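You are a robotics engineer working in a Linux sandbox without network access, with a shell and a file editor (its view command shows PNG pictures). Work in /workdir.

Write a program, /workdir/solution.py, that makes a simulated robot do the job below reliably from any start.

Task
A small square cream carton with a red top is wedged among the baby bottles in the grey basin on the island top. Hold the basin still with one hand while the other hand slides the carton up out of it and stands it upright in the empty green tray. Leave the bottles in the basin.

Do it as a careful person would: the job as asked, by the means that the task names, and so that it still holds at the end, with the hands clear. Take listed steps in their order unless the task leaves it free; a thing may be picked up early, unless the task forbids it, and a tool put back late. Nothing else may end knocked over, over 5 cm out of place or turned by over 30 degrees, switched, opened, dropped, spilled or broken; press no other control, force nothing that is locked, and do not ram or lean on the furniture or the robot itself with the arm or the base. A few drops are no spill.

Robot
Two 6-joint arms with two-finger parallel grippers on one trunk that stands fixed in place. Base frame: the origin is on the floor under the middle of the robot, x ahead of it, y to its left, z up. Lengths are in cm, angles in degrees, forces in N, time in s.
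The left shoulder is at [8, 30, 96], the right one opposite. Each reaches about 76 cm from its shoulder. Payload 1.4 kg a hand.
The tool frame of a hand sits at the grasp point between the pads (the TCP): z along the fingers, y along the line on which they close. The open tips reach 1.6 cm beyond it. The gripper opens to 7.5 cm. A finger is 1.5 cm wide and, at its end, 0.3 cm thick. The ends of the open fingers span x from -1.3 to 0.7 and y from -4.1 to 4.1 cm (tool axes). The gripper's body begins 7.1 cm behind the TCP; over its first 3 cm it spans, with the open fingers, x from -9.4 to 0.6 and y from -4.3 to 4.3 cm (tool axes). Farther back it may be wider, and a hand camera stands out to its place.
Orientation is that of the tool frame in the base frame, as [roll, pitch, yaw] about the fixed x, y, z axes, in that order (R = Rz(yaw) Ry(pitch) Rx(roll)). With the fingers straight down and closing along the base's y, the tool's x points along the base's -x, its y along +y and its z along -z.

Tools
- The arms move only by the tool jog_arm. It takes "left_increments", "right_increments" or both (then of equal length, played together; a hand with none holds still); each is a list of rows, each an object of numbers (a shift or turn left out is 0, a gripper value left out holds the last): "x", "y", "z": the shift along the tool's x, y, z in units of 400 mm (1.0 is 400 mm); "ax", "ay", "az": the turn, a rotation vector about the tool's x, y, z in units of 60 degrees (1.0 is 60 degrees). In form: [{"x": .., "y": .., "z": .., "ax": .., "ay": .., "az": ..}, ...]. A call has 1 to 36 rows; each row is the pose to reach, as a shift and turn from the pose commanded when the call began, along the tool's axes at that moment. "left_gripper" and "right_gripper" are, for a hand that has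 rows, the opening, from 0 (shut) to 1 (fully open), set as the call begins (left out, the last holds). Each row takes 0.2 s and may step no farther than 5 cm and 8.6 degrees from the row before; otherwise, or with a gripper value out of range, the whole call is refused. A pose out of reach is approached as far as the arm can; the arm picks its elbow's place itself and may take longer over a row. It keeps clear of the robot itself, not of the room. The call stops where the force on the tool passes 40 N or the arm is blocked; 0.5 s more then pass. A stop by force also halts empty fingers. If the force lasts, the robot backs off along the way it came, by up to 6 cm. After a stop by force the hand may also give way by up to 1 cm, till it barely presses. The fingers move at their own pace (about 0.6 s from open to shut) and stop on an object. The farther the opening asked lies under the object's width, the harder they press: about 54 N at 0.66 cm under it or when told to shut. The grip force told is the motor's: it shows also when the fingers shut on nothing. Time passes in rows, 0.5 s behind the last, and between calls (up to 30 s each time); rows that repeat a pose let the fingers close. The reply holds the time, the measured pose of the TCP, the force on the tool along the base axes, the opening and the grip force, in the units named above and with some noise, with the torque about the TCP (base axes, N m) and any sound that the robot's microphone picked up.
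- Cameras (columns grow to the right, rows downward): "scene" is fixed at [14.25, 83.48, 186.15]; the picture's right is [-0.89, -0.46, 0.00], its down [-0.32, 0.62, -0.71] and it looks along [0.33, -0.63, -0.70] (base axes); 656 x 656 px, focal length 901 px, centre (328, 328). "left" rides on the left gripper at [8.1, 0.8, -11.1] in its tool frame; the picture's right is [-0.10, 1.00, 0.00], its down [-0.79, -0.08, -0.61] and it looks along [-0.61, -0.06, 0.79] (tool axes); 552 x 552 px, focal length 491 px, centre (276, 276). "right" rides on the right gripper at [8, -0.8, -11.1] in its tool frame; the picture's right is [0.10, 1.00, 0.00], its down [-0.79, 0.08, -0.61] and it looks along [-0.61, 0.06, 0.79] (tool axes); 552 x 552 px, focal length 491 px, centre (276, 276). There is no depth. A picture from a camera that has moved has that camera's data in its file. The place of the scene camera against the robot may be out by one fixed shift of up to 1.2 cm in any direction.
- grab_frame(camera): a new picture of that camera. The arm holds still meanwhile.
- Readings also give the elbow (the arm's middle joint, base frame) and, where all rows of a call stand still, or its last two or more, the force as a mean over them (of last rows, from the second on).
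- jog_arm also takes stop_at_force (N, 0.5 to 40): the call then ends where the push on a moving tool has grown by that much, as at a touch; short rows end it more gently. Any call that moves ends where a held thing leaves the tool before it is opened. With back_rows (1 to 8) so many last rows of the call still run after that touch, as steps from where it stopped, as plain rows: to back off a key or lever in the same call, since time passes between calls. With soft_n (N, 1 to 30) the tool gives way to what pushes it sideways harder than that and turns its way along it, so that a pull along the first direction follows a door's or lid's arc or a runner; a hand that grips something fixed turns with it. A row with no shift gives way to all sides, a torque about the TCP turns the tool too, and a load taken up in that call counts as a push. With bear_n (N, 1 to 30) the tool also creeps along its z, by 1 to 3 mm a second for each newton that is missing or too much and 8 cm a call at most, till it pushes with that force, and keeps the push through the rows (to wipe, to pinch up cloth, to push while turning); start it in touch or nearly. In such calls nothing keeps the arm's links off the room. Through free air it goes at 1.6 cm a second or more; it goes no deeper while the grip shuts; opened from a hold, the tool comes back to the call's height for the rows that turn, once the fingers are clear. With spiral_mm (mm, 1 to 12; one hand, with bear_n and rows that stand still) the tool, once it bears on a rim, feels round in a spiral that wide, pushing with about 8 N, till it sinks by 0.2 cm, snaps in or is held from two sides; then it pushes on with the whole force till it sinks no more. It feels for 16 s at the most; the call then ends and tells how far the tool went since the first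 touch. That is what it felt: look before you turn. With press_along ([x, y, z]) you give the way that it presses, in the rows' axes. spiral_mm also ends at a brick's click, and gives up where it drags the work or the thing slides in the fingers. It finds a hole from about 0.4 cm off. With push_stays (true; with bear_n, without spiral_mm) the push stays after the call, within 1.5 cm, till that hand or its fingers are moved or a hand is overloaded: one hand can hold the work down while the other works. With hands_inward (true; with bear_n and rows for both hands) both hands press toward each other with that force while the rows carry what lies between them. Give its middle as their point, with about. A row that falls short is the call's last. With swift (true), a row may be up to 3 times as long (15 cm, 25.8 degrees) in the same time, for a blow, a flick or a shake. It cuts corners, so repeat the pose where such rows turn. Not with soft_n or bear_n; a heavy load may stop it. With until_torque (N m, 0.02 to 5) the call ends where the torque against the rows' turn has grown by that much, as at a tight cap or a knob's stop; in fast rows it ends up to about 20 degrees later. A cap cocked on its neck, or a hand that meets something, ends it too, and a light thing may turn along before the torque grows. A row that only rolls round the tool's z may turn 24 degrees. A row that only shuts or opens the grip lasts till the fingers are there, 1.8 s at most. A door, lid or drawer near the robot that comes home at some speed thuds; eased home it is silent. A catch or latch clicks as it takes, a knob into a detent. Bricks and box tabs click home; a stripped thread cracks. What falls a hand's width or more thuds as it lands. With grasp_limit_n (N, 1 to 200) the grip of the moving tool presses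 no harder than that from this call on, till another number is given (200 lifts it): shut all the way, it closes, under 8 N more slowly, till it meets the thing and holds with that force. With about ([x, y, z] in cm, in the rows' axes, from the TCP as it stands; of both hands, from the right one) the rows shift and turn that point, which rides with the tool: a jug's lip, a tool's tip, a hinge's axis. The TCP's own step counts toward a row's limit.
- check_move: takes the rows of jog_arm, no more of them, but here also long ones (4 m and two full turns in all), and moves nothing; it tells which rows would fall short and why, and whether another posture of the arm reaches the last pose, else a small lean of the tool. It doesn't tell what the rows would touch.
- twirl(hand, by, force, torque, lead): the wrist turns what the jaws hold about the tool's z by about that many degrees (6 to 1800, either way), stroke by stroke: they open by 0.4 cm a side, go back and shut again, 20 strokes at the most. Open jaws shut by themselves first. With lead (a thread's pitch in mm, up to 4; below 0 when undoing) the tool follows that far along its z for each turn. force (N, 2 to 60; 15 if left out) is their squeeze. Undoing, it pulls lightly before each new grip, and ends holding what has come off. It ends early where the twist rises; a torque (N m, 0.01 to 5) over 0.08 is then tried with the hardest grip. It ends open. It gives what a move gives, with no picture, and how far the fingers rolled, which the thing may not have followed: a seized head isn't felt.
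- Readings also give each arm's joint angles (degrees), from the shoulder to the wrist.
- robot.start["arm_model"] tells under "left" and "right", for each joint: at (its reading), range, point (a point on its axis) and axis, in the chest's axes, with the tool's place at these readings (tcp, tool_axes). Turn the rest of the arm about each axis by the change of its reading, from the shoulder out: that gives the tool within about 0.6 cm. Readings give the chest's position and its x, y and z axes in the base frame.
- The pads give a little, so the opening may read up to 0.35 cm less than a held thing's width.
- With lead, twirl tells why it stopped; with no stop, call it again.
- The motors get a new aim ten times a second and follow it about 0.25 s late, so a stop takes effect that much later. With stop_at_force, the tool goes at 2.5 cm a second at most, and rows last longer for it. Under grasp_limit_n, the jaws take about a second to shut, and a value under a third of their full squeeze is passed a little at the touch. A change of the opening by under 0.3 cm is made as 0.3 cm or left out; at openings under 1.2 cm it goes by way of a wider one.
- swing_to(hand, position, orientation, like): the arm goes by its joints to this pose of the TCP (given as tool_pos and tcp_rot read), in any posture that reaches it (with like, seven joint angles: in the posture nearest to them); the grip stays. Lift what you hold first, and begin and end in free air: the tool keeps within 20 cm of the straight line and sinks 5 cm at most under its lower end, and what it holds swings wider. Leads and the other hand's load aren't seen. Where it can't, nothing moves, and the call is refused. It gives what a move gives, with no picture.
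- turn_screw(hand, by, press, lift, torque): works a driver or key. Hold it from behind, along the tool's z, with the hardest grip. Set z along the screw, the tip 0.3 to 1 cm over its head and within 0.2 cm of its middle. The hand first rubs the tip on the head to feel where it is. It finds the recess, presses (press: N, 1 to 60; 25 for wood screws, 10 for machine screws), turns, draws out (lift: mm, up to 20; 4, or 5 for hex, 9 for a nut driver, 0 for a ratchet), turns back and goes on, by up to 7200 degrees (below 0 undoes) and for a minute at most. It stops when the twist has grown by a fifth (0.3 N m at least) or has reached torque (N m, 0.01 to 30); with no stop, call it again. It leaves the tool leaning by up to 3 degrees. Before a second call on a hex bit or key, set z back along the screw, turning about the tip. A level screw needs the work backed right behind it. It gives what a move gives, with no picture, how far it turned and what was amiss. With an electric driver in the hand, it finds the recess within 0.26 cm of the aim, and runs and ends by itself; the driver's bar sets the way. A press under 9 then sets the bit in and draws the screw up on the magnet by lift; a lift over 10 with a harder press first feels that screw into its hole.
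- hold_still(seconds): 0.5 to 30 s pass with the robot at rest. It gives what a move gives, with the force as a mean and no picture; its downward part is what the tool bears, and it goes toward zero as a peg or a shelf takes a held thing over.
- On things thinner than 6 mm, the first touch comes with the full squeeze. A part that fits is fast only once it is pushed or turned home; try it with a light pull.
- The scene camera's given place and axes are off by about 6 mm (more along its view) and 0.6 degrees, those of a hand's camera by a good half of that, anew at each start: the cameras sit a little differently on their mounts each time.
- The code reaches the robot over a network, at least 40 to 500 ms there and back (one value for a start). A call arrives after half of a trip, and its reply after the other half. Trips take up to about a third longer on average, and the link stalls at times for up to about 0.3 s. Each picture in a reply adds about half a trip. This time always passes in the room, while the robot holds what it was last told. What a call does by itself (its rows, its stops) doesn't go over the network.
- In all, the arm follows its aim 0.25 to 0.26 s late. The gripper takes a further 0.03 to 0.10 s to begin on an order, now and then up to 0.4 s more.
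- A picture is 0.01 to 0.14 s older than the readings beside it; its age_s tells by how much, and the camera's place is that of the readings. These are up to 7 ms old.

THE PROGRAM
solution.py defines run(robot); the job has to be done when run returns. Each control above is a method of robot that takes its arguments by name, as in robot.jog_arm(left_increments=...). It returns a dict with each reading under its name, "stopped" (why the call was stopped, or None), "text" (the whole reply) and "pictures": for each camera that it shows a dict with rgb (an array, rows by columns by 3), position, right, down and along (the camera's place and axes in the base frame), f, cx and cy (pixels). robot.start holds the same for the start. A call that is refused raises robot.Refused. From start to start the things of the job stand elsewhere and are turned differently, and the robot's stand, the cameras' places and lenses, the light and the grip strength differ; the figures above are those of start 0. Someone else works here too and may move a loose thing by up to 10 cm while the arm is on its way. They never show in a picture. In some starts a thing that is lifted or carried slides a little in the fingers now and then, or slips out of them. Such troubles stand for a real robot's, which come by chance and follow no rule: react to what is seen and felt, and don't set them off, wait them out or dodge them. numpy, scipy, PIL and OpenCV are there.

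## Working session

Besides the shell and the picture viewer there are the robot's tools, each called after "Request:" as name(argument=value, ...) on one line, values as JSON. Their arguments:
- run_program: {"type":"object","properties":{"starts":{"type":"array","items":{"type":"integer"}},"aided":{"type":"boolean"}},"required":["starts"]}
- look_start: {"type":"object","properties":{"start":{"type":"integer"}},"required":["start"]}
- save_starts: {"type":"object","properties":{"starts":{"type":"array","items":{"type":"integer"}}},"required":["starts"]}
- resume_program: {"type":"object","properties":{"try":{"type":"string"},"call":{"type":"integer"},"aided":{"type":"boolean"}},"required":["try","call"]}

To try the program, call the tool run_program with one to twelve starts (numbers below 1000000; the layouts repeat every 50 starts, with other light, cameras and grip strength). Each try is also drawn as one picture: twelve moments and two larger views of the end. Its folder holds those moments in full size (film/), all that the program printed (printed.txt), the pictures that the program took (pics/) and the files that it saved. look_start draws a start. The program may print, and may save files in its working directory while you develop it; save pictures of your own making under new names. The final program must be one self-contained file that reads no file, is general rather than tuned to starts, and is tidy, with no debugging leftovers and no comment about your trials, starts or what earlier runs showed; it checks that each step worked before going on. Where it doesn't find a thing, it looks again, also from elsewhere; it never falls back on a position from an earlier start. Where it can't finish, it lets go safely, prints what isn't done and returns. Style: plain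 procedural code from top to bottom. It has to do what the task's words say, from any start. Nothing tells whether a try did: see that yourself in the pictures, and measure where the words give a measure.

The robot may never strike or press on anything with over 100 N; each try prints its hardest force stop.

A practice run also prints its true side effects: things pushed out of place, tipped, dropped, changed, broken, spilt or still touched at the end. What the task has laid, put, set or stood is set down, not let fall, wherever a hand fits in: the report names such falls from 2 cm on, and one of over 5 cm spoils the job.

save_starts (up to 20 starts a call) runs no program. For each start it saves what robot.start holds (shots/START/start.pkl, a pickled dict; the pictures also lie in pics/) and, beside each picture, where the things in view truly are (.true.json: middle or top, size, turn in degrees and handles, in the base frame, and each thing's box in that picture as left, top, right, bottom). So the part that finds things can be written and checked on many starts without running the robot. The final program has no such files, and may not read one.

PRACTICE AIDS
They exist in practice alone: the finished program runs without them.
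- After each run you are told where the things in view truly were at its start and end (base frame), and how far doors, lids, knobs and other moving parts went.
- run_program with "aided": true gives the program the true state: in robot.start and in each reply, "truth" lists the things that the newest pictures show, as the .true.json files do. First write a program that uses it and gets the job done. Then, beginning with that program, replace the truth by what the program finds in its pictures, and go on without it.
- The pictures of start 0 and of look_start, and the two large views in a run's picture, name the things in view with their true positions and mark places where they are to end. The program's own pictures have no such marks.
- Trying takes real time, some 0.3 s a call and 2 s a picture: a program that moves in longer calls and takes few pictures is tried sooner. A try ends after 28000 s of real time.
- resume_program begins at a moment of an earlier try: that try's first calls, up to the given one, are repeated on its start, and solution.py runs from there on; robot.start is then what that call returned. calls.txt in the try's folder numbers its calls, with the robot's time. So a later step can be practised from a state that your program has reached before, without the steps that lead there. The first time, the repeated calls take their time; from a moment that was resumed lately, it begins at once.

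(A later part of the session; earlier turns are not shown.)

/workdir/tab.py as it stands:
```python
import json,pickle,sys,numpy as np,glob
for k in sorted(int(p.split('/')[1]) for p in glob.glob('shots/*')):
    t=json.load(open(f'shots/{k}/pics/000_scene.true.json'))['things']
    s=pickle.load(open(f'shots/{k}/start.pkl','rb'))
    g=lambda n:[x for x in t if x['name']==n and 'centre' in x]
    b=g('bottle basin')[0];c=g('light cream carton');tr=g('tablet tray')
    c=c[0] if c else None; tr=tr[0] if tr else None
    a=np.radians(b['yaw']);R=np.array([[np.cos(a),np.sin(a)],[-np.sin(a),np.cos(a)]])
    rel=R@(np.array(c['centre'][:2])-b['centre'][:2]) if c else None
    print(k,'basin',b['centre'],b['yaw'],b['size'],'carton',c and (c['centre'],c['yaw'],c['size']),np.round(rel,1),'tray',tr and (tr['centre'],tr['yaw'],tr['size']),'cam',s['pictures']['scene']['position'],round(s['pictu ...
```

```bash
cd /workdir; for k in 1 5 2; do python3 -c "
import json
for t in json.load(open('shots/$k/pics/000_scene.true.json'))['things']: print(t)
"; echo; done; python3 tab.py | tail -20
```

```text
{'name': 'bottle basin', 'centre': [47.8, -12.0, 97.1], 'size': [30.0, 25.0, 12.5], 'yaw': 0.0, 'tilt': 0, 'foot_top_z': [90.9, 103.4], 'box': [266, 198, 453, 335]}
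{'name': 'light cream carton', 'centre': [55.8, -7.5, 97.9], 'size': [5.7, 5.7, 13.3], 'yaw': -90.0, 'tilt': 0, 'foot_top_z': [91.3, 104.6], 'box': [295, 233, 332, 282]}
{'name': 'tablet tray', 'top': [70.6, 14.7, 90.9], 'size': [19.4, 13.4], 'yaw': 103.0}
{'name': 'baby bottle', 'centre': [39.2, -17.2, 99.4], 'size': [5.8, 5.6, 16.2], 'yaw': -90.0, 'tilt': 0, 'foot_top_z': [91.3, 107.5], 'box': [392, 241, 425, 300]}
{'name': 'baby bottle', 'centre': [46.6, -17.8, 98.8], 'size': [5.8, 5.6, 15.0], 'yaw': -30.0, 'tilt': 180, 'foot_top_z': [91.3, 106.3], 'box': [364, 217, 396, 287]}
{'name': 'bottle cover', 'centre': [44.6, -11.6, 93.6], 'size': [5.2, 5.2, 4.5], 'yaw': -90.0, 'tilt': 180, 'foot_top_z': [91.3, 95.8], 'box': [359, 280, 382, 301]}
{'name': 'bottle teat ring', 'centre': [39.2, -17.2, 108.8], 'size': [4.9, 4.9, 5.5], 'yaw': -90.0, 'tilt': 0, 'foot_top_z': [106.0, 111.5], 'box': [399, 215, 425, 247]}
{'name': 'collapsible tub', 'centre': [47.8, -12.0, 93.0], 'size': [33.0, 28.0, 5.0], 'yaw': 0.0, 'tilt': 0, 'foot_top_z': [90.5, 95.5], 'box': [256, 263, 460, 336]}
{'name': 'bottle teat ring', 'centre': [50.6, -11.7, 94.0], 'size': [4.9, 4.9, 5.5], 'yaw': -90.0, 'tilt': 0, 'foot_top_z': [91.3, 96.8], 'box': [334, 269, 357, 293]}
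{'name': 'baby bottle', 'centre': [56.3, -16.0, 100.0], 'size': [5.8, 5.6, 17.4], 'yaw': 30.0, 'tilt': 0, 'foot_top_z': [91.3, 108.7], 'box': [322, 196, 350, 278]}
{'name': 'baby bottle', 'centre': [41.2, -6.4, 96.8], 'size': [5.8, 5.6, 11.0], 'yaw': 90.0, 'tilt': 180, 'foot_top_z': [91.3, 102.3], 'box': [356, 271, 386, 302]}
{'name': 'foil box', 'centre': [48.0, -11.0, 69.2], 'size': [6.0, 24.0, 7.5], 'yaw': -90.0, 'tilt': 0, 'foot_top_z': [65.5, 73.0], 'box': [354, 384, 401, 417]}
{'name': 'wax paper box', 'centre': [48.0, 35.0, 75.5], 'size': [19.0, 20.0, 3.0], 'yaw': -90.0, 'tilt': 0, 'foot_top_z': [74.0, 77.0], 'box': [212, 475, 286, 555]}
{'name': 'snack bags box', 'centre': [45.0, 60.0, 73.4], 'size': [24.0, 6.0, 15.0], 'yaw': -90.0, 'tilt': 0, 'foot_top_z': [65.9, 80.9], 'box': [106, 568, 193, 656]}
{'name': 'lid', 'centre': [55.8, -7.5, 104.4], 'size': [2.7, 2.7, 1.1], 'yaw': -90.0, 'tilt': 0, 'foot_top_z': [103.8, 104.9], 'box': [306, 235, 320, 247]}
{'name': 'small basket', 'centre': [48.5, 35.5, 69.7], 'size': [17.0, 24.0, 8.5], 'yaw': -90.0, 'tilt': 0, 'foot_top_z': [65.5, 74.0], 'box': [217, 493, 283, 576]}

{'name': 'bottle basin', 'centre': [47.6, -5.4, 97.1], 'size': [30.0, 25.0, 12.5], 'yaw': -45.0, 'tilt': 0, 'foot_top_z': [90.9, 103.4], 'box': [222, 207, 524, 470]}
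{'name': 'light cream carton', 'centre': [56.4, -7.9, 97.9], 'size': [5.7, 5.7, 13.3], 'yaw': -135.0, 'tilt': 0, 'foot_top_z': [91.3, 104.6], 'box': [270, 259, 331, 365]}
{'name': 'tablet tray', 'top': [73.9, 7.6, 90.9], 'size': [19.4, 13.4], 'yaw': -162.0}
{'name': 'baby bottle', 'centre': [42.6, -8.7, 98.8], 'size': [5.8, 5.6, 15.0], 'yaw': -75.0, 'tilt': 180, 'foot_top_z': [91.3, 106.3], 'box': [385, 263, 440, 371]}
{'name': 'baby bottle', 'centre': [50.8, -14.3, 100.0], 'size': [5.8, 5.6, 17.4], 'yaw': -15.0, 'tilt': 0, 'foot_top_z': [91.3, 108.7], 'box': [333, 210, 381, 331]}
{'name': 'baby bottle', 'centre': [37.8, -3.0, 99.4], 'size': [5.8, 5.6, 16.2], 'yaw': -135.0, 'tilt': 0, 'foot_top_z': [91.3, 107.5], 'box': [413, 318, 474, 405]}
{'name': 'collapsible tub', 'centre': [47.6, -5.4, 93.0], 'size': [33.0, 28.0, 5.0], 'yaw': -45.0, 'tilt': 0, 'foot_top_z': [90.5, 95.5], 'box': [211, 298, 531, 498]}
{'name': 'bottle teat ring', 'centre': [49.8, -7.2, 94.0], 'size': [4.9, 4.9, 5.5], 'yaw': -135.0, 'tilt': 0, 'foot_top_z': [91.3, 96.8], 'box': [331, 328, 370, 372]}
{'name': 'bottle cover', 'centre': [45.6, -2.9, 93.6], 'size': [5.2, 5.2, 4.5], 'yaw': -135.0, 'tilt': 180, 'foot_top_z': [91.3, 95.8], 'box': [355, 356, 396, 404]}
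{'name': 'baby bottle', 'centre': [46.9, 3.2, 96.8], 'size': [5.8, 5.6, 11.0], 'yaw': 45.0, 'tilt': 180, 'foot_top_z': [91.3, 102.3], 'box': [332, 352, 383, 428]}
{'name': 'foil box', 'centre': [47.4, 7.8, 69.2], 'size': [6.0, 24.0, 7.5], 'yaw': -135.0, 'tilt': 0, 'foot_top_z': [65.5, 73.0], 'box': [356, 616, 368, 631]}
{'name': 'bottle teat ring', 'centre': [37.8, -3.0, 108.8], 'size': [4.9, 4.9, 5.5], 'yaw': -135.0, 'tilt': 0, 'foot_top_z': [106.0, 111.5], 'box': [427, 283, 474, 336]}
{'name': 'storage bags box', 'centre': [59.0, 30.8, 69.2], 'size': [21.0, 8.5, 7.5], 'yaw': -139.0, 'tilt': 0, 'foot_top_z': [65.5, 73.0], 'box': [272, 648, 290, 656]}
{'name': 'food bags box', 'centre': [62.6, 19.4, 79.2], 'size': [17.0, 9.0, 7.5], 'yaw': -143.0, 'tilt': 0, 'foot_top_z': [75.5, 83.0]}
{'name': 'bottle teat ring', 'centre': [52.8, -1.9, 94.0], 'size': [4.9, 4.9, 5.5], 'yaw': -135.0, 'tilt': 0, 'foot_top_z': [91.3, 96.8], 'box': [299, 355, 338, 400]}
{'name': 'lid', 'centre': [56.4, -7.9, 104.4], 'size': [2.7, 2.7, 1.1], 'yaw': -135.0, 'tilt': 0, 'foot_top_z': [103.8, 104.9], 'box': [289, 264, 311, 285]}

{'name': 'bottle basin', 'centre': [55.5, 11.7, 97.1], 'size': [30.0, 25.0, 12.5], 'yaw': -135.0, 'tilt': 0, 'foot_top_z': [90.9, 103.4], 'box': [259, 325, 484, 558]}
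{'name': 'light cream carton', 'centre': [53.0, 2.8, 97.9], 'size': [5.7, 5.7, 13.3], 'yaw': 135.0, 'tilt': 0, 'foot_top_z': [91.3, 104.6], 'box': [328, 351, 374, 440]}
{'name': 'tablet tray', 'top': [63.9, -21.1, 90.9], 'size': [19.4, 13.4], 'yaw': 13.0}
{'name': 'tablet tray', 'centre': [63.9, -21.1, 93.0], 'size': [20.0, 14.0, 5.0], 'yaw': 13.0, 'tilt': 0, 'foot_top_z': [90.5, 95.5], 'box': [122, 294, 277, 421]}
{'name': 'baby bottle', 'centre': [57.9, 21.4, 99.4], 'size': [5.8, 5.6, 16.2], 'yaw': 135.0, 'tilt': 0, 'foot_top_z': [91.3, 107.5], 'box': [386, 455, 436, 515]}
{'name': 'baby bottle', 'centre': [52.3, 16.6, 98.8], 'size': [5.8, 5.6, 15.0], 'yaw': -165.0, 'tilt': 180, 'foot_top_z': [91.3, 106.3], 'box': [396, 396, 446, 495]}
{'name': 'foil box', 'centre': [57.3, 23.3, 69.2], 'size': [6.0, 24.0, 7.5], 'yaw': 135.0, 'tilt': 0, 'foot_top_z': [65.5, 73.0], 'box': [385, 651, 418, 656]}
{'name': 'bottle teat ring', 'centre': [57.9, 21.4, 108.8], 'size': [4.9, 4.9, 5.5], 'yaw': 135.0, 'tilt': 0, 'foot_top_z': [106.0, 111.5], 'box': [392, 424, 435, 473]}
{'name': 'collapsible tub', 'centre': [55.5, 11.7, 93.0], 'size': [33.0, 28.0, 5.0], 'yaw': -135.0, 'tilt': 0, 'foot_top_z': [90.5, 95.5], 'box': [248, 384, 488, 579]}
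{'name': 'bottle cover', 'centre': [58.1, 13.6, 93.6], 'size': [5.2, 5.2, 4.5], 'yaw': 135.0, 'tilt': 180, 'foot_top_z': [91.3, 95.8], 'box': [350, 459, 388, 505]}
{'name': 'baby bottle', 'centre': [46.7, 8.5, 100.0], 'size': [5.8, 5.6, 17.4], 'yaw': -105.0, 'tilt': 0, 'foot_top_z': [91.3, 108.7], 'box': [389, 332, 437, 438]}
{'name': 'bottle teat ring', 'centre': [53.7, 9.5, 94.0], 'size': [4.9, 4.9, 5.5], 'yaw': 135.0, 'tilt': 0, 'foot_top_z': [91.3, 96.8], 'box': [358, 429, 393, 470]}
{'name': 'lid', 'centre': [53.0, 2.8, 104.4], 'size': [2.7, 2.7, 1.1], 'yaw': 135.0, 'tilt': 0, 'foot_top_z': [103.8, 104.9], 'box': [342, 352, 362, 371]}
{'name': 'baby bottle', 'centre': [64.1, 12.4, 96.8], 'size': [5.8, 5.6, 11.0], 'yaw': -45.0, 'tilt': 180, 'foot_top_z': [91.3, 102.3], 'box': [304, 438, 350, 504]}
{'name': 'bottle teat ring', 'centre': [59.0, 6.4, 94.0], 'size': [4.9, 4.9, 5.5], 'yaw': 135.0, 'tilt': 0, 'foot_top_z': [91.3, 96.8], 'box': [314, 432, 350, 474]}

20 basin [54.8, 15.2, 97.1] -135.0 [30.0, 25.0, 12.5] carton ([52.3, 6.4, 97.9], 135.0, [5.7, 5.7, 13.3]) [8.  4.5] tray ([63.1, -14.0, 93.0], -131.0, [20.0, 14.0, 5.0]) cam [ 88.08  51.82 159.07] 857 L [30.86, 30.09, 88.5] R [39.99, -30.21, 88.46] [0.0, 0.01, 96.01] 14
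21 basin [57.5, 12.1, 97.1] 180.0 [30.0, 25.0, 12.5] carton ([49.5, 7.6, 97.9], 90.0, [5.7, 5.7, 13.3]) [8.  4.5] tray ([44.9, -16.8, 93.0], -27.0, [20.0, 14.0, 5.0]) cam [  2.7  -70.88 205.26] 901 L [30.54, 30.03, 103.32] R [23.66, -46.23, 103.44] [-0.01, -0.01, 96.0] 14
22 basin [44.8, 15.3, 97.1] -135.0 [30.0, 25.0, 12.5] carton ([42.3, 6.5, 97.9], 135.0, [5.7, 5.7, 13.3]) [8.  4.5] tray ([55.4, -16.3, 93.0], 106.0, [20.0, 14.0, 5.0]) cam [ 47.35 -58.09 166.18] 822 L [29.25, 37.77, 88.45] R [39.7, -30.26, 88.42] [0.02, 0.01, 96.01] 13
23 basin [57.5, -12.1, 97.1] 0.0 [30.0, 25.0, 12.5] carton ([65.5, -7.6, 97.9], -90.0, [5.7, 5.7, 13.3]) [8.  4.5] tray None cam [ 15.73 -55.13 178.82] 829 L [30.64, 30.01, 103.31] R [23.54, -45.97, 103.44] [-0.0, 0.01, 96.0] 11
24 basin [52.6, 7.5, 97.1] -135.0 [30.0, 25.0, 12.5] carton ([50.1, -1.3, 97.9], 135.0, [5.7, 5.7, 13.3]) [8.  4.5] tray ([67.5, -15.8, 93.0], 69.0, [20.0, 14.0, 5.0]) cam [ 12.39 -54.57 170.4 ] 862 L [37.79, 40.83, 88.61] R [39.49, -30.14, 88.46] [0.01, -0.0, 95.99] 14
25 basin [52.8, 14.4, 97.1] -135.0 [30.0, 25.0, 12.5] carton ([50.3, 5.6, 97.9], 135.0, [5.7, 5.7, 13.3]) [8.  4.5] tray ([69.6, -13.7, 93.0], 133.0, [20.0, 14.0, 5.0]) cam [ 73.9  -57.79 167.8 ] 901 L [37.79, 40.95, 88.56] R [39.74, -30.11, 88.43] [0.01, -0.01, 95.99] 14
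26 basin [49.5, 10.6, 97.1] -135.0 [30.0, 25.0, 12.5] carton ([47.0, 1.8, 97.9], 135.0, [5.7, 5.7, 13.3]) [8.  4.5] tray ([61.5, -12.4, 93.0], -127.0, [20.0, 14.0, 5.0]) cam [  2.49 -54.07 158.36] 863 L [37.88, 40.75, 88.49] R [39.69, -30.19, 88.41] [-0.02, -0.02, 96.0] 13
27 basin [47.6, 15.1, 97.1] -135.0 [30.0, 25.0, 12.5] carton ([45.1, 6.2, 97.9], 135.0, [5.7, 5.7, 13.3]) [8.1 4.5] tray ([60.7, -11.3, 93.0], 27.0, [20.0, 14.0, 5.0]) cam [ 72.77 -48.02 165.03] 876 L [29.19, 37.81, 88.41] R [39.64, -29.75, 88.43] [0.02, -0.02, 96.0] 14
28 basin [57.5, -8.9, 97.1] 0.0 [30.0, 25.0, 12.5] carton ([65.5, -4.4, 97.9], -90.0, [5.7, 5.7, 13.3]) [8.  4.5] tray None cam [  2.92  50.06 173.27] 825 L [23.83, 46.11, 103.41] R [37.93, -40.87, 88.46] [0.0, 0.01, 95.99] 16
29 basin [54.7, 22.2, 97.1] -135.0 [30.0, 25.0, 12.5] carton ([52.3, 13.4, 97.9], 135.0, [5.7, 5.7, 13.3]) [7.9 4.5] tray ([59.3, -12.1, 93.0], 47.0, [20.0, 14.0, 5.0]) cam [ 59.84  68.07 168.22] 901 L [29.22, 37.78, 88.51] R [39.7, -29.87, 88.44] [0.01, -0.01, 96.01] 14
30 basin [57.5, 12.8, 97.1] 180.0 [30.0, 25.0, 12.5] carton ([49.5, 8.3, 97.9], 90.0, [5.7, 5.7, 13.3]) [8.  4.5] tray ([38.1, -16.5, 93.0], 63.0, [20.0, 14.0, 5.0]) cam [ 25.39 -73.21 167.4 ] 846 L [23.67, 46.31, 103.47] R [23.75, -46.25, 87.42] [-0.0, 0.0, 96.0] 6
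31 basin [53.1, -17.0, 97.1] 0.0 [30.0, 25.0, 12.5] carton ([61.1, -12.5, 97.9], -90.0, [5.7, 5.7, 13.3]) [8.  4.5] tray None cam [  5.58 -61.13 207.6 ] 852 L [30.3, 29.88, 89.31] R [37.97, -40.89, 88.63] [-0.01, -0.0, 96.0] 16
32 basin [44.8, 15.3, 97.1] -135.0 [30.0, 25.0, 12.5] carton ([42.4, 6.4, 97.9], 135.0, [5.7, 5.7, 13.3]) [8.  4.6] tray ([59.4, -11.3, 93.0], 173.0, [20.0, 14.0, 5.0]) cam [ 47.27 -56.24 167.3 ] 755 L [29.18, 37.8, 88.44] R [39.72, -30.02, 88.42] [-0.03, -0.02, 96.01] 13
33 basin [72.5, 18.1, 97.1] 180.0 [30.0, 25.0, 12.5] carton ([64.5, 13.6, 97.9], 90.0, [5.7, 5.7, 13.3]) [8.  4.5] tray ([55.0, -16.5, 93.0], -133.0, [20.0, 14.0, 5.0]) cam [ 80.1  -57.2  170.89] 695 L [39.63, 30.06, 88.67] R [30.61, -30.03, 88.45] [0.0, 0.0, 96.0] 12
34 basin [57.5, 10.0, 97.1] 180.0 [30.0, 25.0, 12.5] carton ([49.5, 5.5, 97.9], 90.0, [5.7, 5.7, 13.3]) [8.  4.5] tray ([45.3, -24.1, 93.0], -157.0, [20.0, 14.0, 5.0]) cam [100.86  -3.73 177.08] 881 L [30.99, 30.14, 103.27] R [23.63, -46.31, 103.46] [0.01, 0.01, 96.0] 14
35 basin [57.5, -4.7, 97.1] 0.0 [30.0, 25.0, 12.5] carton ([65.5, -0.2, 97.9], -90.0, [5.7, 5.7, 13.3]) [8.  4.5] tray ([62.5, 20.2, 93.0], -177.0, [20.0, 14.0, 5.0]) cam [ 22.41  53.48 166.47] 782 L [30.55, 30.01, 103.21] R [23.7, -46.33, 103.48] [-0.0, 0.01, 96.0] 14
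36 basin [46.6, 13.5, 97.1] -135.0 [30.0, 25.0, 12.5] carton ([44.1, 4.7, 97.9], 135.0, [5.7, 5.7, 13.3]) [8.  4.5] tray ([58.0, -23.2, 93.0], 130.0, [20.0, 14.0, 5.0]) cam [ 58.94 -65.53 170.56] 898 L [37.55, 40.77, 88.91] R [30.82, -30.2, 88.53] [0.0, 0.0, 96.0] 14
37 basin [48.7, 16.2, 97.1] -135.0 [30.0, 25.0, 12.5] carton ([46.2, 7.4, 97.9], 135.0, [5.7, 5.7, 13.3]) [8.  4.5] tray ([65.8, -8.5, 93.0], -63.0, [20.0, 14.0, 5.0]) cam [ 68.94  56.54 170.83] 773 L [37.6, 40.87, 88.55] R [39.61, -29.98, 88.46] [-0.01, 0.02, 96.01] 14
38 basin [57.5, -10.9, 97.1] 0.0 [30.0, 25.0, 12.5] carton ([65.5, -6.4, 97.9], -90.0, [5.7, 5.7, 13.3]) [8.  4.5] tray ([60.8, 17.0, 93.0], -15.0, [20.0, 14.0, 5.0]) cam [ -3.85  46.89 206.1 ] 901 L [31.14, 29.81, 103.29] R [23.7, -46.25, 103.42] [-0.0, 0.01, 95.99] 12
39 basin [47.0, 13.1, 97.1] -135.0 [30.0, 25.0, 12.5] carton ([44.5, 4.2, 97.9], 135.0, [5.7, 5.7, 13.3]) [8.1 4.5] tray ([62.6, -18.7, 93.0], 28.0, [20.0, 14.0, 5.0]) cam [ 76.61 -42.72 178.37] 789 L [37.83, 40.85, 88.58] R [39.78, -30.04, 88.45] [-0.01, -0.01, 96.0] 14
```

```bash
cd /workdir; python3 -c "
from PIL import Image
im=Image.new('RGB',(390*5,390*4))
for i in range(20):
    im.paste(Image.open(f'shots/{20+i}/pics/000_scene.png').resize((390,390),Image.LANCZOS),(390*(i%5),390*(i//5)))
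im.save(f'view/m2.png')
im=Image.new('RGB',(600*3,600*2))
import json
for i,k in enumerate([4,17,9,15,14,11]):
    t=[x for x in json.load(open(f'shots/{k}/pics/000_scene.true.json'))['things'] if x['name']=='light cream carton'][0]['box']
    cx,cy=(t[0]+t[2])//2,(t[1]+t[3])//2
    im.paste(Image.open(f'shots/{k}/pics/000_scene.png').crop((cx-75,cy-75,cx+75,cy+75)).resize((600,600),Image.LANCZOS),(600*(i%3),600*(i//3)))
im.save('view/c.png')
"
```

```text
(no output)
```

View /workdir/view/m2.png

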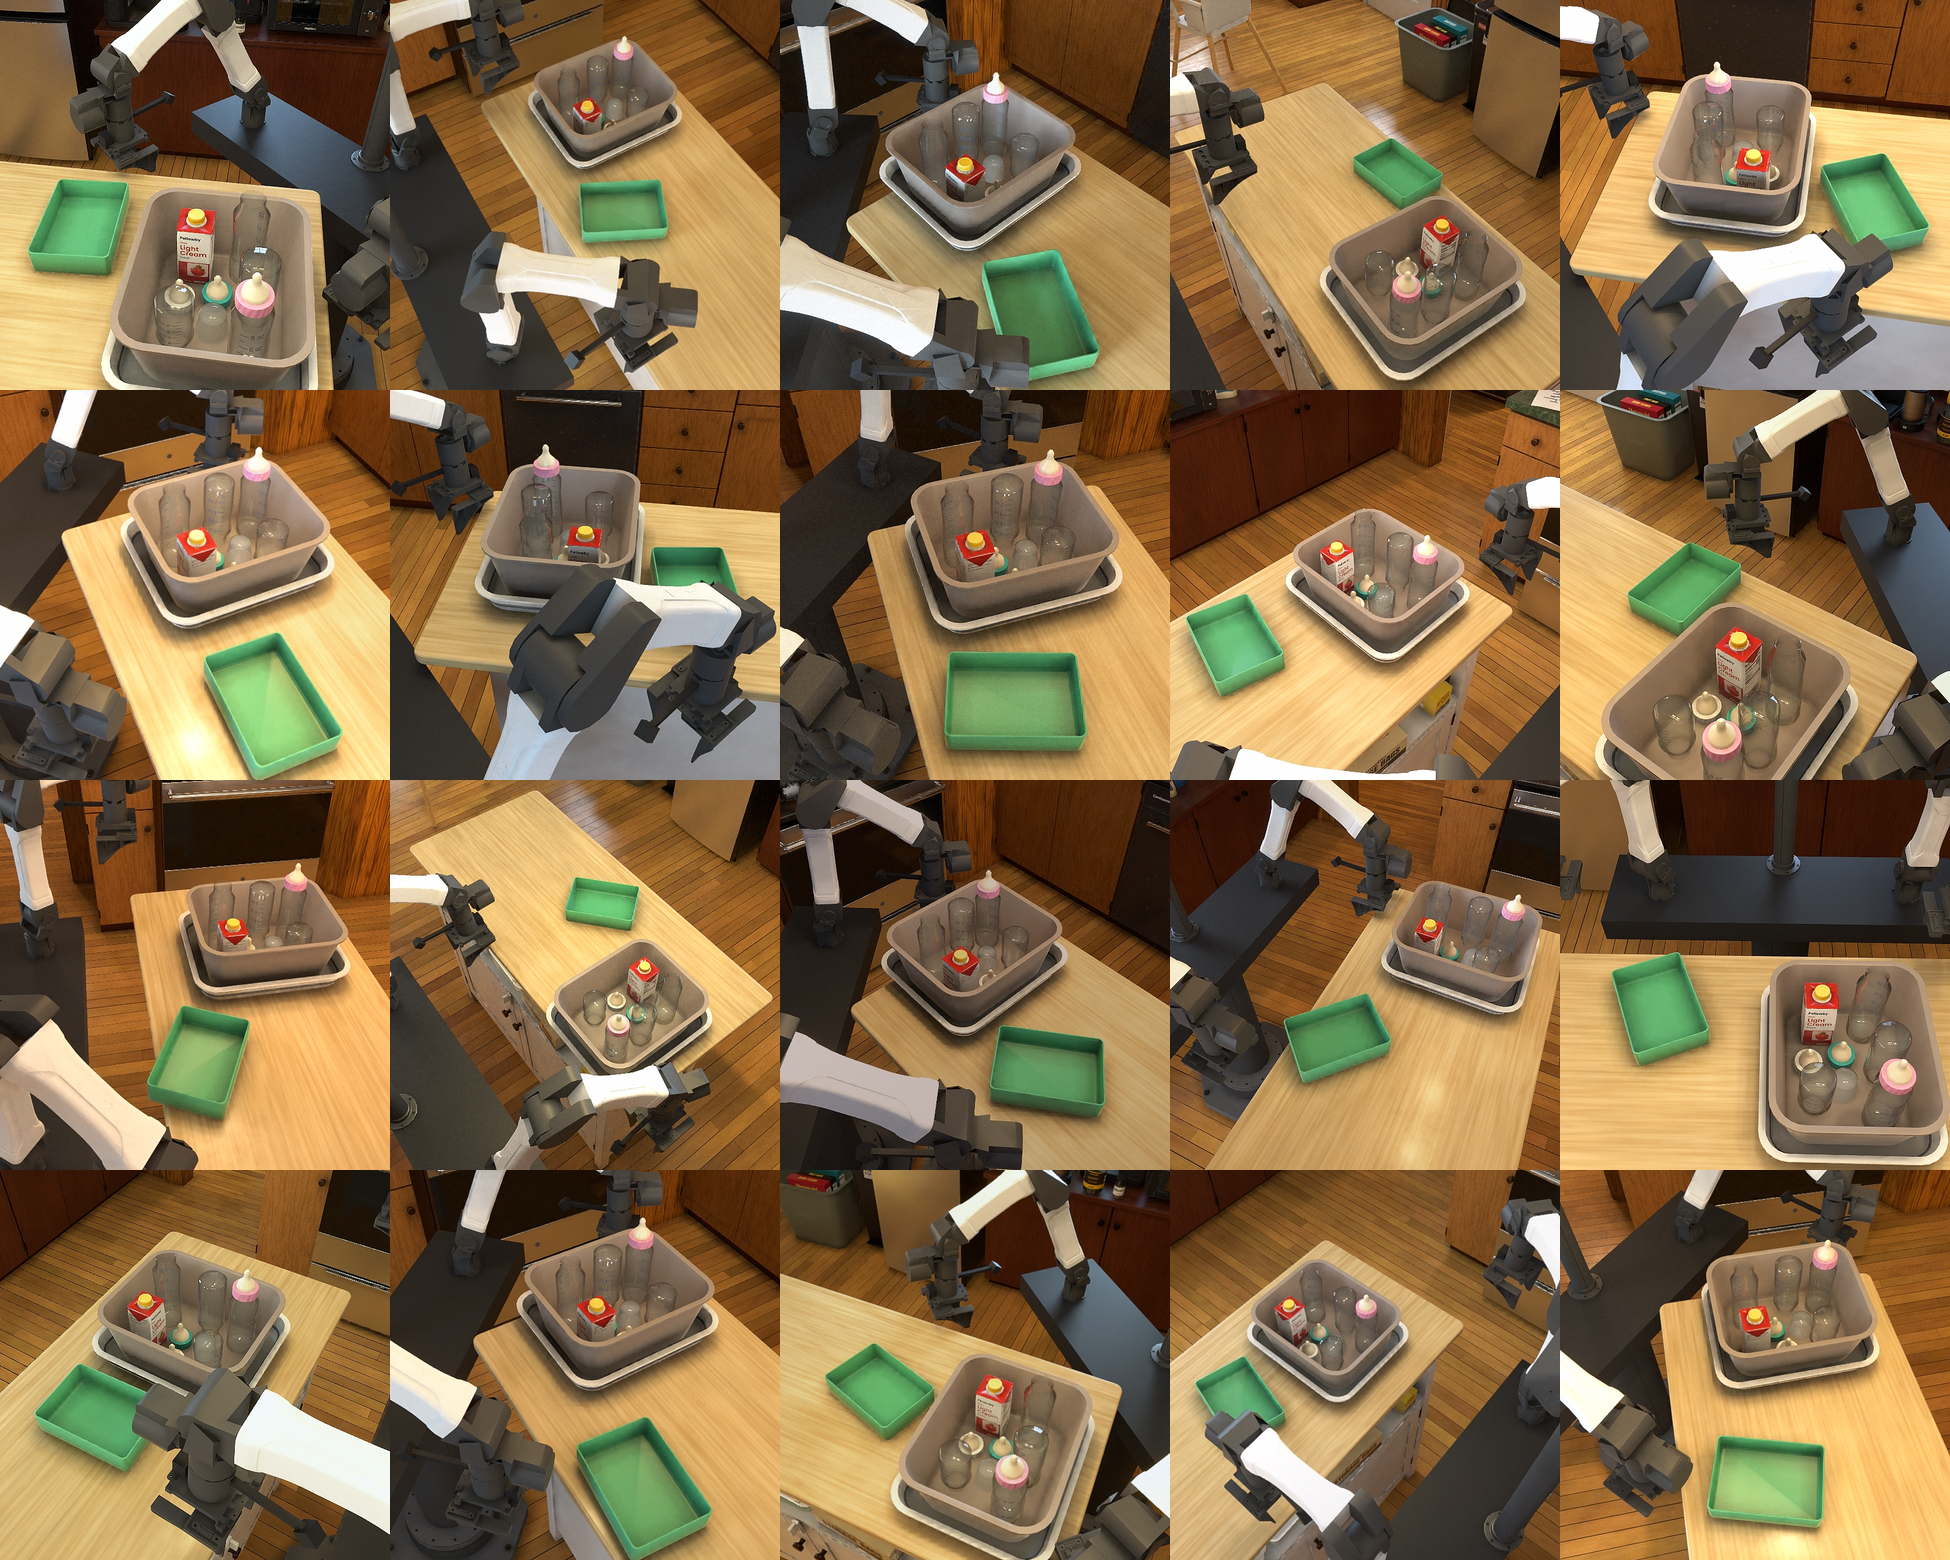

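View /workdir/view/c.png

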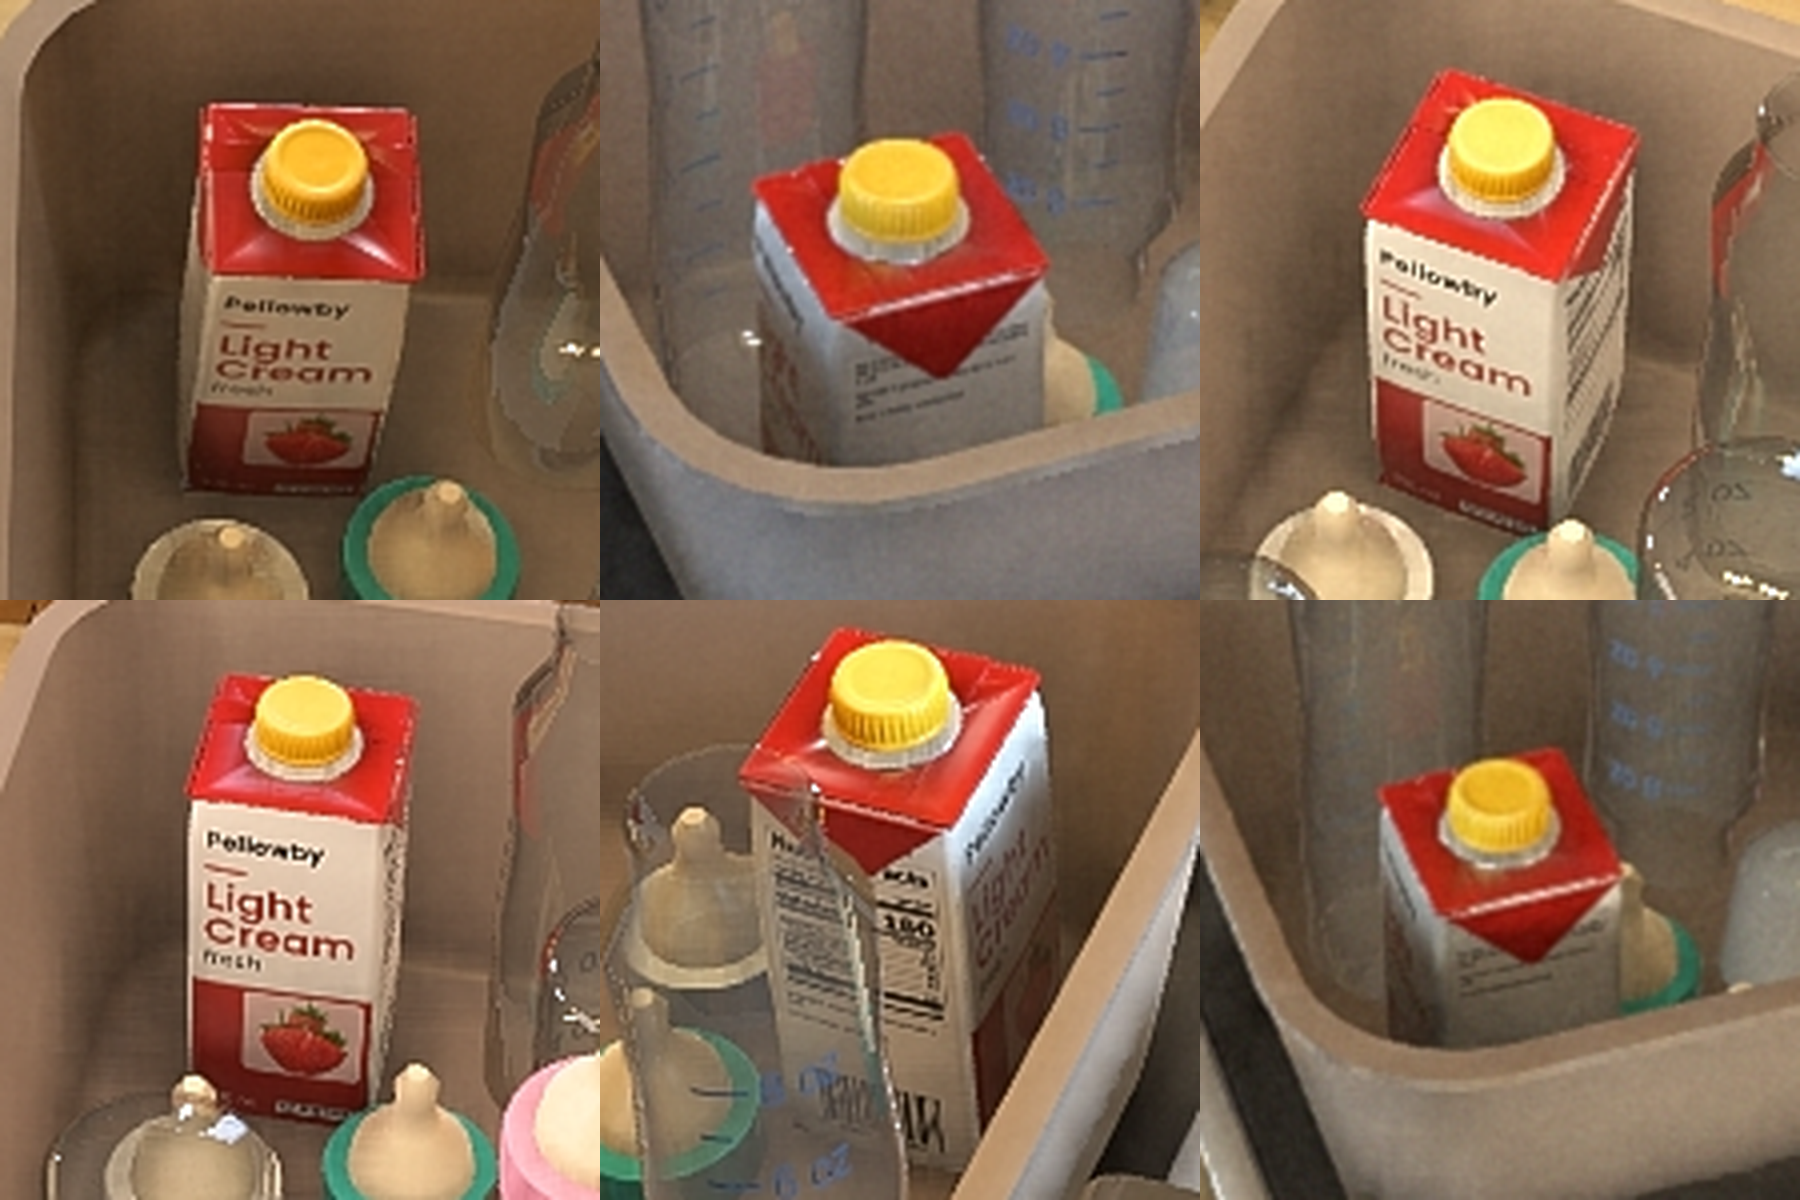

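```bash
cd /workdir; mkdir -p dev; cat > dev/base.py <<'E'
import numpy as np, cv2, pickle
from scipy.spatial.transform import Rotation as Rot

def pose_of(reply, hand):
    return np.array(reply[hand+'_tool_pos'],float), Rot.from_euler('xyz', reply[hand+'_tcp_rot'], degrees=True).as_matrix()

def tool_axes(az, tilt, roll=0):
    R=Rot.from_euler('z',az,degrees=True)*Rot.from_euler('y',-tilt,degrees=True)*Rot.from_matrix(np.diag([-1.,1,-1]))*Rot.from_euler('z',roll,degrees=True)
    return R.as_matrix()

def rows_to(p0,R0,p1,R1,step=3.0,turn=6.0,hold=1):
    d=R0.T@(np.array(p1)-p0); w=Rot.from_matrix(R0.T@R1).as_rotvec(degrees=True)
    n=int(max(1,np.ceil(np.linalg.norm(d)/step),np.ceil(np.linalg.norm(w)/turn)))
    rows=[]
    for k in list(range(1,n+1))+[n]*hold:
        a=d*k/n/40; b=w*k/n/60
        rows.append(dict(x=a[0],y=a[1],z=a[2],ax=b[0],ay=b[1],az=b[2]))
    return [{k:float(v) for k,v in r.items()} for r in rows]

LOG=[]
S={}
def go(robot,hand,p,R=None,fix=0,**kw):
    for i in range(fix+1):
        p0,R0=pose_of(S['last'],hand)
        if R is None: R=R0
        r=robot.jog_arm(**{hand+'_increments':rows_to(p0,R0,p,R)},**kw)
        S['last']=r
        p1,R1=pose_of(r,hand)
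        print(hand,'to',np.round(p,1),'err',np.round(p1-p,2),np.round(Rot.from_matrix(R1@R.T).as_rotvec(degrees=True),1),'F',r[hand+'_wrist_force'],'q',r[hand+'_joint angles'],r['stopped'],list(r['pictures']),'t',r['time'])
    return r
def snap(robot,cam):
    r=robot.grab_frame(camera=cam)
    LOG.append(dict(cam=cam,last={k:v for k,v in S['last'].items() if k!='pictures'},reply=r))
    return r
def save():
    pickle.dump(LOG,open('log.pkl','wb'))
E
cat dev/base.py > solution.py; cat >> solution.py <<'E'
def run(robot):
    S['last']=robot.start
    r=go(robot,'right',[28,-40,118],tool_axes(-20,0),fix=2)
    print(r['text']); print(r.keys())
    r=snap(robot,'scene'); print(r['text'], r.keys())
    for p,R in [([45,-30,128],tool_axes(0,45)),([45,-30,135],tool_axes(0,90)),([45,-30,135],tool_axes(0,90,40)),([45,-30,135],tool_axes(0,90,-50)),([45,-30,135],tool_axes(0,90,-100))]:
        go(robot,'right',p,R,fix=1)
        snap(robot,'scene')
    snap(robot,'right')
    go(robot,'right',[45,-30,135],tool_axes(0,90,-50),right_gripper=0.0)
    snap(robot,'scene'); snap(robot,'right')
    go(robot,'right',[45,-30,135],tool_axes(0,90,40),right_gripper=0.5)
    snap(robot,'scene'); snap(robot,'right')
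    print(robot.check_move(right_increments=[dict(z=1.5)])['text'])
    print(robot.check_move(right_increments=[dict(z=.1)]))
    save()
E
```

```text
(no output)
```

Request:
run_program(starts=[7], aided=true)

```text
start 7: the program ran to its end; ended at 31 s after 28 calls; force stops 0; side effects: none; picture: runs/003_start7/film.png
truly, at the start (base frame, cm): bottle basin middle [57.5, 10.1, 97.1], turned 180.0 degrees; light cream carton middle [49.5, 5.6, 97.9], turned 90.0 degrees; tablet tray top [40.1, -20.9, 90.9], turned 175.0 degrees; baby bottle middle [49.0, 14.1, 100.0], turned -150.0 degrees; lid middle [49.5, 5.6, 104.4], turned 90.0 degrees; baby bottle middle [58.7, 15.9, 98.8], turned 150.0 degrees; tablet tray middle [40.1, -20.9, 93.0], turned 175.0 degrees; bottle teat ring middle [54.7, 9.8, 94.0], turned 90.0 degrees; collapsible tub middle [57.5, 10.1, 93.0], turned 180.0 degrees; bottle cover middle [60.7, 9.7, 93.6], turned 90.0 degrees; bottle teat ring middle [66.1, 15.3, 108.8], turned 90.0 degrees; baby bottle middle [66.1, 15.3, 99.4], turned 90.0 degrees; baby bottle middle [64.1, 4.5, 96.8], turned -90.0 degrees
truly, at the end (base frame, cm): bottle basin middle [57.5, 10.1, 97.1], turned 180.0 degrees; light cream carton middle [49.5, 5.6, 97.9], turned 90.0 degrees; tablet tray top [40.1, -20.9, 90.9], turned 175.0 degrees; baby bottle middle [49.0, 14.1, 100.0], turned -150.0 degrees; lid middle [49.5, 5.6, 104.4], turned 90.0 degrees; baby bottle middle [58.7, 15.9, 98.8], turned 150.0 degrees; bottle teat ring middle [54.7, 9.8, 94.0], turned 90.0 degrees; collapsible tub middle [57.5, 10.1, 93.0], turned 180.0 degrees; bottle cover middle [60.7, 9.7, 93.6], turned 90.0 degrees; bottle teat ring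 middle [66.1, 15.3, 108.8], turned 90.0 degrees; baby bottle middle [66.1, 15.3, 99.4], turned 90.0 degrees; baby bottle middle [64.1, 4.5, 96.8], turned -90.0 degrees; tablet tray middle [40.1, -20.9, 93.0], turned 175.0 degrees
0.2 -0.3] F [1.9, 0.8, 2.4] q [10.9, -17.5, 0.0, 89.7, 17.5, 101.2, -100.1] None [] t 20.7
right to [ 45 -30 135] err [ 0.   -0.01  0.09] [ 0.  -0.2  0.1] F [1.2, 0.0, 3.7] q [10.8, -18.0, 0.0, 90.4, 17.4, 100.7, -100.1] None [] t 21.7
right to [ 45 -30 135] err [-0.24  0.07 -0.19] [-0.2 -0.5 -0.2] F [-2.8, 0.3, -4.0] q [8.9, -14.5, 0.0, 79.2, 24.8, 99.1, -50.2] None [] t 24.7
right to [ 45 -30 135] err [ 0.21 -0.06  0.02] [-0.2  0.9  0.3] F [2.6, 1.3, 4.7] q [-7.5, -11.6, 0.0, 73.3, 29.2, 82.1, 39.7] None [] t 29.9
right hand would fall short: row 1 (row 1: the arm is stretched; short by 43.8 cm and 0.0 degrees; no clear posture reaches the last pose from here)
{'stopped': None, 'text': 'every row is in reach', 'every row is in reach': '', 'truth': [{'name': 'bottle basin', 'centre': [57.5, 10.1, 97.1], 'size': [30.0, 25.0, 12.5], 'yaw': 180.0, 'tilt': 0, 'foot_top_z': [90.9, 103.4]}, {'name': 'light cream carton', 'centre': [49.5, 5.6, 97.9], 'size': [5.7, 5.7, 13.3], 'yaw': 90.0, 'tilt': 0, 'foot_top_z': [91.3, 104.6]}, {'name': 'tablet tray', 'top': [40.1, -20.9, 90.9], 'size': [19.4, 13.4], 'yaw': 175.0}, {'name': 'baby bottle', 'centre': [49.0, 14.1, 100.0], 'size': [5.8, 5.6, 17.4], 'yaw': -150.0, 'tilt': 0, 'foot_top_z': [91.3, 108.7]}, {'name': 'lid', 'centre': [49.5, 5.6, 104.4], 'size': [2.7, 2.7, 1.1], 'yaw': 90.0, 'tilt': 0, 'foot_top_z': [103.8, 104.9]}, {'name': 'baby bottle', 'centre': [58.7, 15.9, 98.8], 'size': [5.8, 5.6, 15.0], 'yaw': 150.0, 'tilt': 180, 'foot_top_z': [91.3, 106.3]}, {'name': 'bottle teat ring', 'centre': [54.7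, 9.8, 94.0], 'size': [4.9, 4.9, 5.5], 'yaw': 90.0, 'tilt': 0, 'foot_top_z': [91.3, 96.8]}, {'name': 'collapsible tub', 'centre': [57.5, 10.1, 93.0], 'size': [33.0, 28.0, 5.0], 'yaw': 180.0, 'tilt': 0, 'foot_top_z': [90.5, 95.5]}, {'name': 'bottle cover', 'centre': [60.7, 9.7, 93.6], 'size': [5.2, 5.2, 4.5], 'yaw': 90.0, 'tilt': 180, 'foot_top_z': [91.3, 95.8]}, {'name': 'bottle teat ring', 'centre': [66.1, 15.3, 108.8], 'size': [4.9, 4.9, 5.5], 'yaw': 90.0, 'tilt': 0, 'foot_top_z': [106.0, 111.5]}, {'name': 'baby bottle', 'centre': [66.1, 15.3, 99.4], 'size': [5.8, 5.6, 16.2], 'yaw': 90.0, 'tilt': 0, 'foot_top_z': [91.3, 107.5]}, {'name': 'baby bottle', 'centre': [64.1, 4.5, 96.8], 'size': [5.8, 5.6, 11.0], 'yaw': -90.0, 'tilt': 180, 'foot_top_z': [91.3, 102.3]}, {'name': 'tablet tray', 'centre': [40.1, -20.9, 93.0], 'size': [20.0, 14.0, 5.0], 'yaw': 175.0, 'tilt': 0, 'foot_top_z': [90.5, 95.5]}], 'pictures': {}}
```

```bash
cd /workdir; ls runs/003_start7 runs/003_start7/pics; cut -c1-400 runs/003_start7/printed.txt; cut -c1-200 runs/003_start7/calls.txt | head
```

```text
runs/003_start7:
calls.txt
film
film.png
log.pkl
pics
printed.txt
solution.py

runs/003_start7/pics:
000_left.json
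000_left.png
000_right.json
000_right.png
000_scene.json
000_scene.png
004_scene.json
004_scene.png
007_scene.json
007_scene.png
010_scene.json
010_scene.png
013_scene.json
013_scene.png
017_scene.json
017_scene.png
020_scene.json
020_scene.png
021_right.json
021_right.png
023_scene.json
023_scene.png
024_right.json
024_right.png
027_scene.json
027_scene.png
028_right.json
028_right.png
right to [ 28 -40 118] err [ -4.29  -6.17 -14.56] [-0.3  0.1 19.7] F [-0.3, -0.5, -1.7] q [-36.1, 1.4, 0.0, 90.8, 87.7, 90.2, -35.8] None [] t 0.8
right to [ 28 -40 118] err [ -4.32  -6.1  -14.52] [-0.2  0.1 19.3] F [-2.9, 1.3, -2.3] q [-36.0, 1.4, 0.0, 90.7, 87.9, 90.2, -35.3] None [] t 1.6
right to [ 28 -40 118] err [ -4.18  -6.02 -14.52] [-0.4 -0.  18.9] F [-0.3, -1.1, -1.7] q [-35.8, 1.4, 0.0, 90.7, 87.7, 90.3, -34.6] None [] t 2.4
time: 2.4
left_tool_pos: [30.6, 29.91, 103.32]
left_tcp_rot: [179.8, 0.2, 179.5]
left_wrist_force: [0.6, -0.9, 0.3]
left_wrist_torque: [0.01, 0.01, -0.03]
left_width: 7.5
left_grip_force: 0.0
left_joint angles: [0.4, 4.8, 0.0, 87.4, 87.6, 90.2, -0.1]
left_elbow: [10.2, 30.0, 122.3]
right_tool_pos: [23.82, -46.02, 103.48]
right_tcp_rot: [-179.6, 0.1, 178.9]
right_wrist_force: [-0.3, -1.1, -1.7]
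right_wrist_torque: [0.01, -0.01, 0.01]
right_width: 7.5
right_grip_force: 0.2
right_joint angles: [-35.8, 1.4, 0.0, 90.7, 87.7, 90.3, -34.6]
right_elbow: [8.11, -31.49, 122.4]
right hand out of reach, approached as far as the arm can: row 1 (row 1: joint 4 at its end (1 is at the shoulder); short by 2.6 cm and 3.0 degrees)
right joints allow a turn about the tool's z of: [140.0, -60.0]
chest position: [0.0, 0.01, 95.98]
chest axes: [[1.0, 0.0, 0.0], [0.0, 1.0, 0.0], [0.0, 0.0, 1.0]]
dict_keys(['stopped', 'text', 'time', 'left_tool_pos', 'left_tcp_rot', 'left_wrist_force', 'left_wrist_torque', 'left_width', 'left_grip_force', 'left_joint angles', 'left_elbow', 'right_tool_pos', 'right_tcp_rot', 'right_wrist_force', 'right_wrist_torque', 'right_width', 'right_grip_force', 'right_joint angles', 'right_elbow', 'right hand out of reach, approached as far as the arm can', "right jo
taken dict_keys(['stopped', 'text', 'taken', 'truth', 'pictures'])
right to [ 45 -30 128] err [-20.72 -15.57 -24.24] [-0.2 44.1 -1.2] F [0.3, -0.4, -1.8] q [-34.6, 1.0, 0.0, 90.2, 87.7, 90.0, -33.6] None [] t 3.4
right to [ 45 -30 128] err [-20.1  -15.17 -23.7 ] [-0.5 42.5 -1.2] F [-1.3, -0.6, -2.1] q [-33.6, 0.6, 0.0, 89.1, 87.7, 89.4, -32.6] None [] t 4.2
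right to [ 45 -30 135] err [-0.54  0.03  0.54] [-0.1 -0.6 -0.2] F [-0.4, -0.9, -0.9] q [0.2, -11.9, 0.0, 70.6, 30.7, 90.4, -0.1] None [] t 8.2
right to [ 45 -30 135] err [-0.08 -0.03  0.07] [-0.1 -0.2 -0.2] F [0.8, 0.5, 2.1] q [0.2, -11.5, 0.0, 71.3, 30.0, 90.4, -0.1] None [] t 9.2
right to [ 45 -30 135] err [ 0.51  0.05 -0.36] [0.2 0.5 0.3] F [1.8, -0.1, 3.3] q [-7.1, -12.0, 0.0, 75.3, 27.3, 82.6, 40.1] None [] t 11.7
right to [ 45 -30 135] err [ 0.07  0.02 -0.01] [ 0.1 -0.  -0.1] F [0.2, -0.6, 2.2] q [-7.1, -12.7, 0.0, 75.3, 27.4, 83.1, 40.1] None [] t 12.7
right to [ 45 -30 135] err [-0.06 -0.04 -0.06] [0.2 0.1 0.3] F [1.4, -0.3, -0.3] q [8.3, -13.7, 0.0, 77.7, 26.1, 98.0, -49.8] None [] t 16.9
right to [ 45 -30 135] err [-0.1   0.06 -0.03] [-0.2  0.1 -0.1] F [-1.1, -0.6, -2.7] q [8.9, -13.7, 0.0, 77.6, 26.1, 99.0, -50.2] None [] t 17.9
right to [ 45 -30 135] err [ 0.18 -0.05  0.21] [-0.  -0.2 -0.3] F [1.9, 0.8, 2.4] q [10.9, -17.5, 0.0, 89.7, 17.5, 101.2, -100.1] None [] t 20.7
right to [ 45 -30 135] err [ 0.   -0.01  0.09] [ 0.  -0.2  0.1] F [1.2, 0.0, 3.7] q [10.8, -18.0, 0.0, 90.4, 17.4, 100.7, -100.1] None [] t 21.7
right to [ 45 -30 135] err [-0.24  0.07 -0.19] [-0.2 -0.5 -0.2] F [-2.8, 0.3, -4.0] q [8.9, -14.5, 0.0, 79.2, 24.8, 99.1, -50.2] None [] t 24.7
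right to [ 45 -30 135] err [ 0.21 -0.06  0.02] [-0.2  0.9  0.3] F [2.6, 1.3, 4.7] q [-7.5, -11.6, 0.0, 73.3, 29.2, 82.1, 39.7] None [] t 29.9
right hand would fall short: row 1 (row 1: the arm is stretched; short by 43.8 cm and 0.0 degrees; no clear posture reaches the last pose from here)
{'stopped': None, 'text': 'every row is in reach', 'every row is in reach': '', 'truth': [{'name': 'bottle basin', 'centre': [57.5, 10.1, 97.1], 'size': [30.0, 25.0, 12.5], 'yaw': 180.0, 'tilt': 0, 'foot_top_z': [90.9, 103.4]}, {'name': 'light cream carton', 'centre': [49.5, 5.6, 97.9], 'size': [5.7, 5.7, 13.3], 'yaw': 90.0, 'tilt': 0, 'foot_top_z': [91.3, 104.6]}, {'name': 'tablet tray', 'top': [
1 0.8 s jog_arm
2 1.6 s jog_arm
3 2.4 s jog_arm
4 2.5 s grab_frame
5 3.4 s jog_arm
6 4.2 s jog_arm
7 4.3 s grab_frame
8 8.2 s jog_arm
9 9.2 s jog_arm
10 9.3 s grab_frame
```

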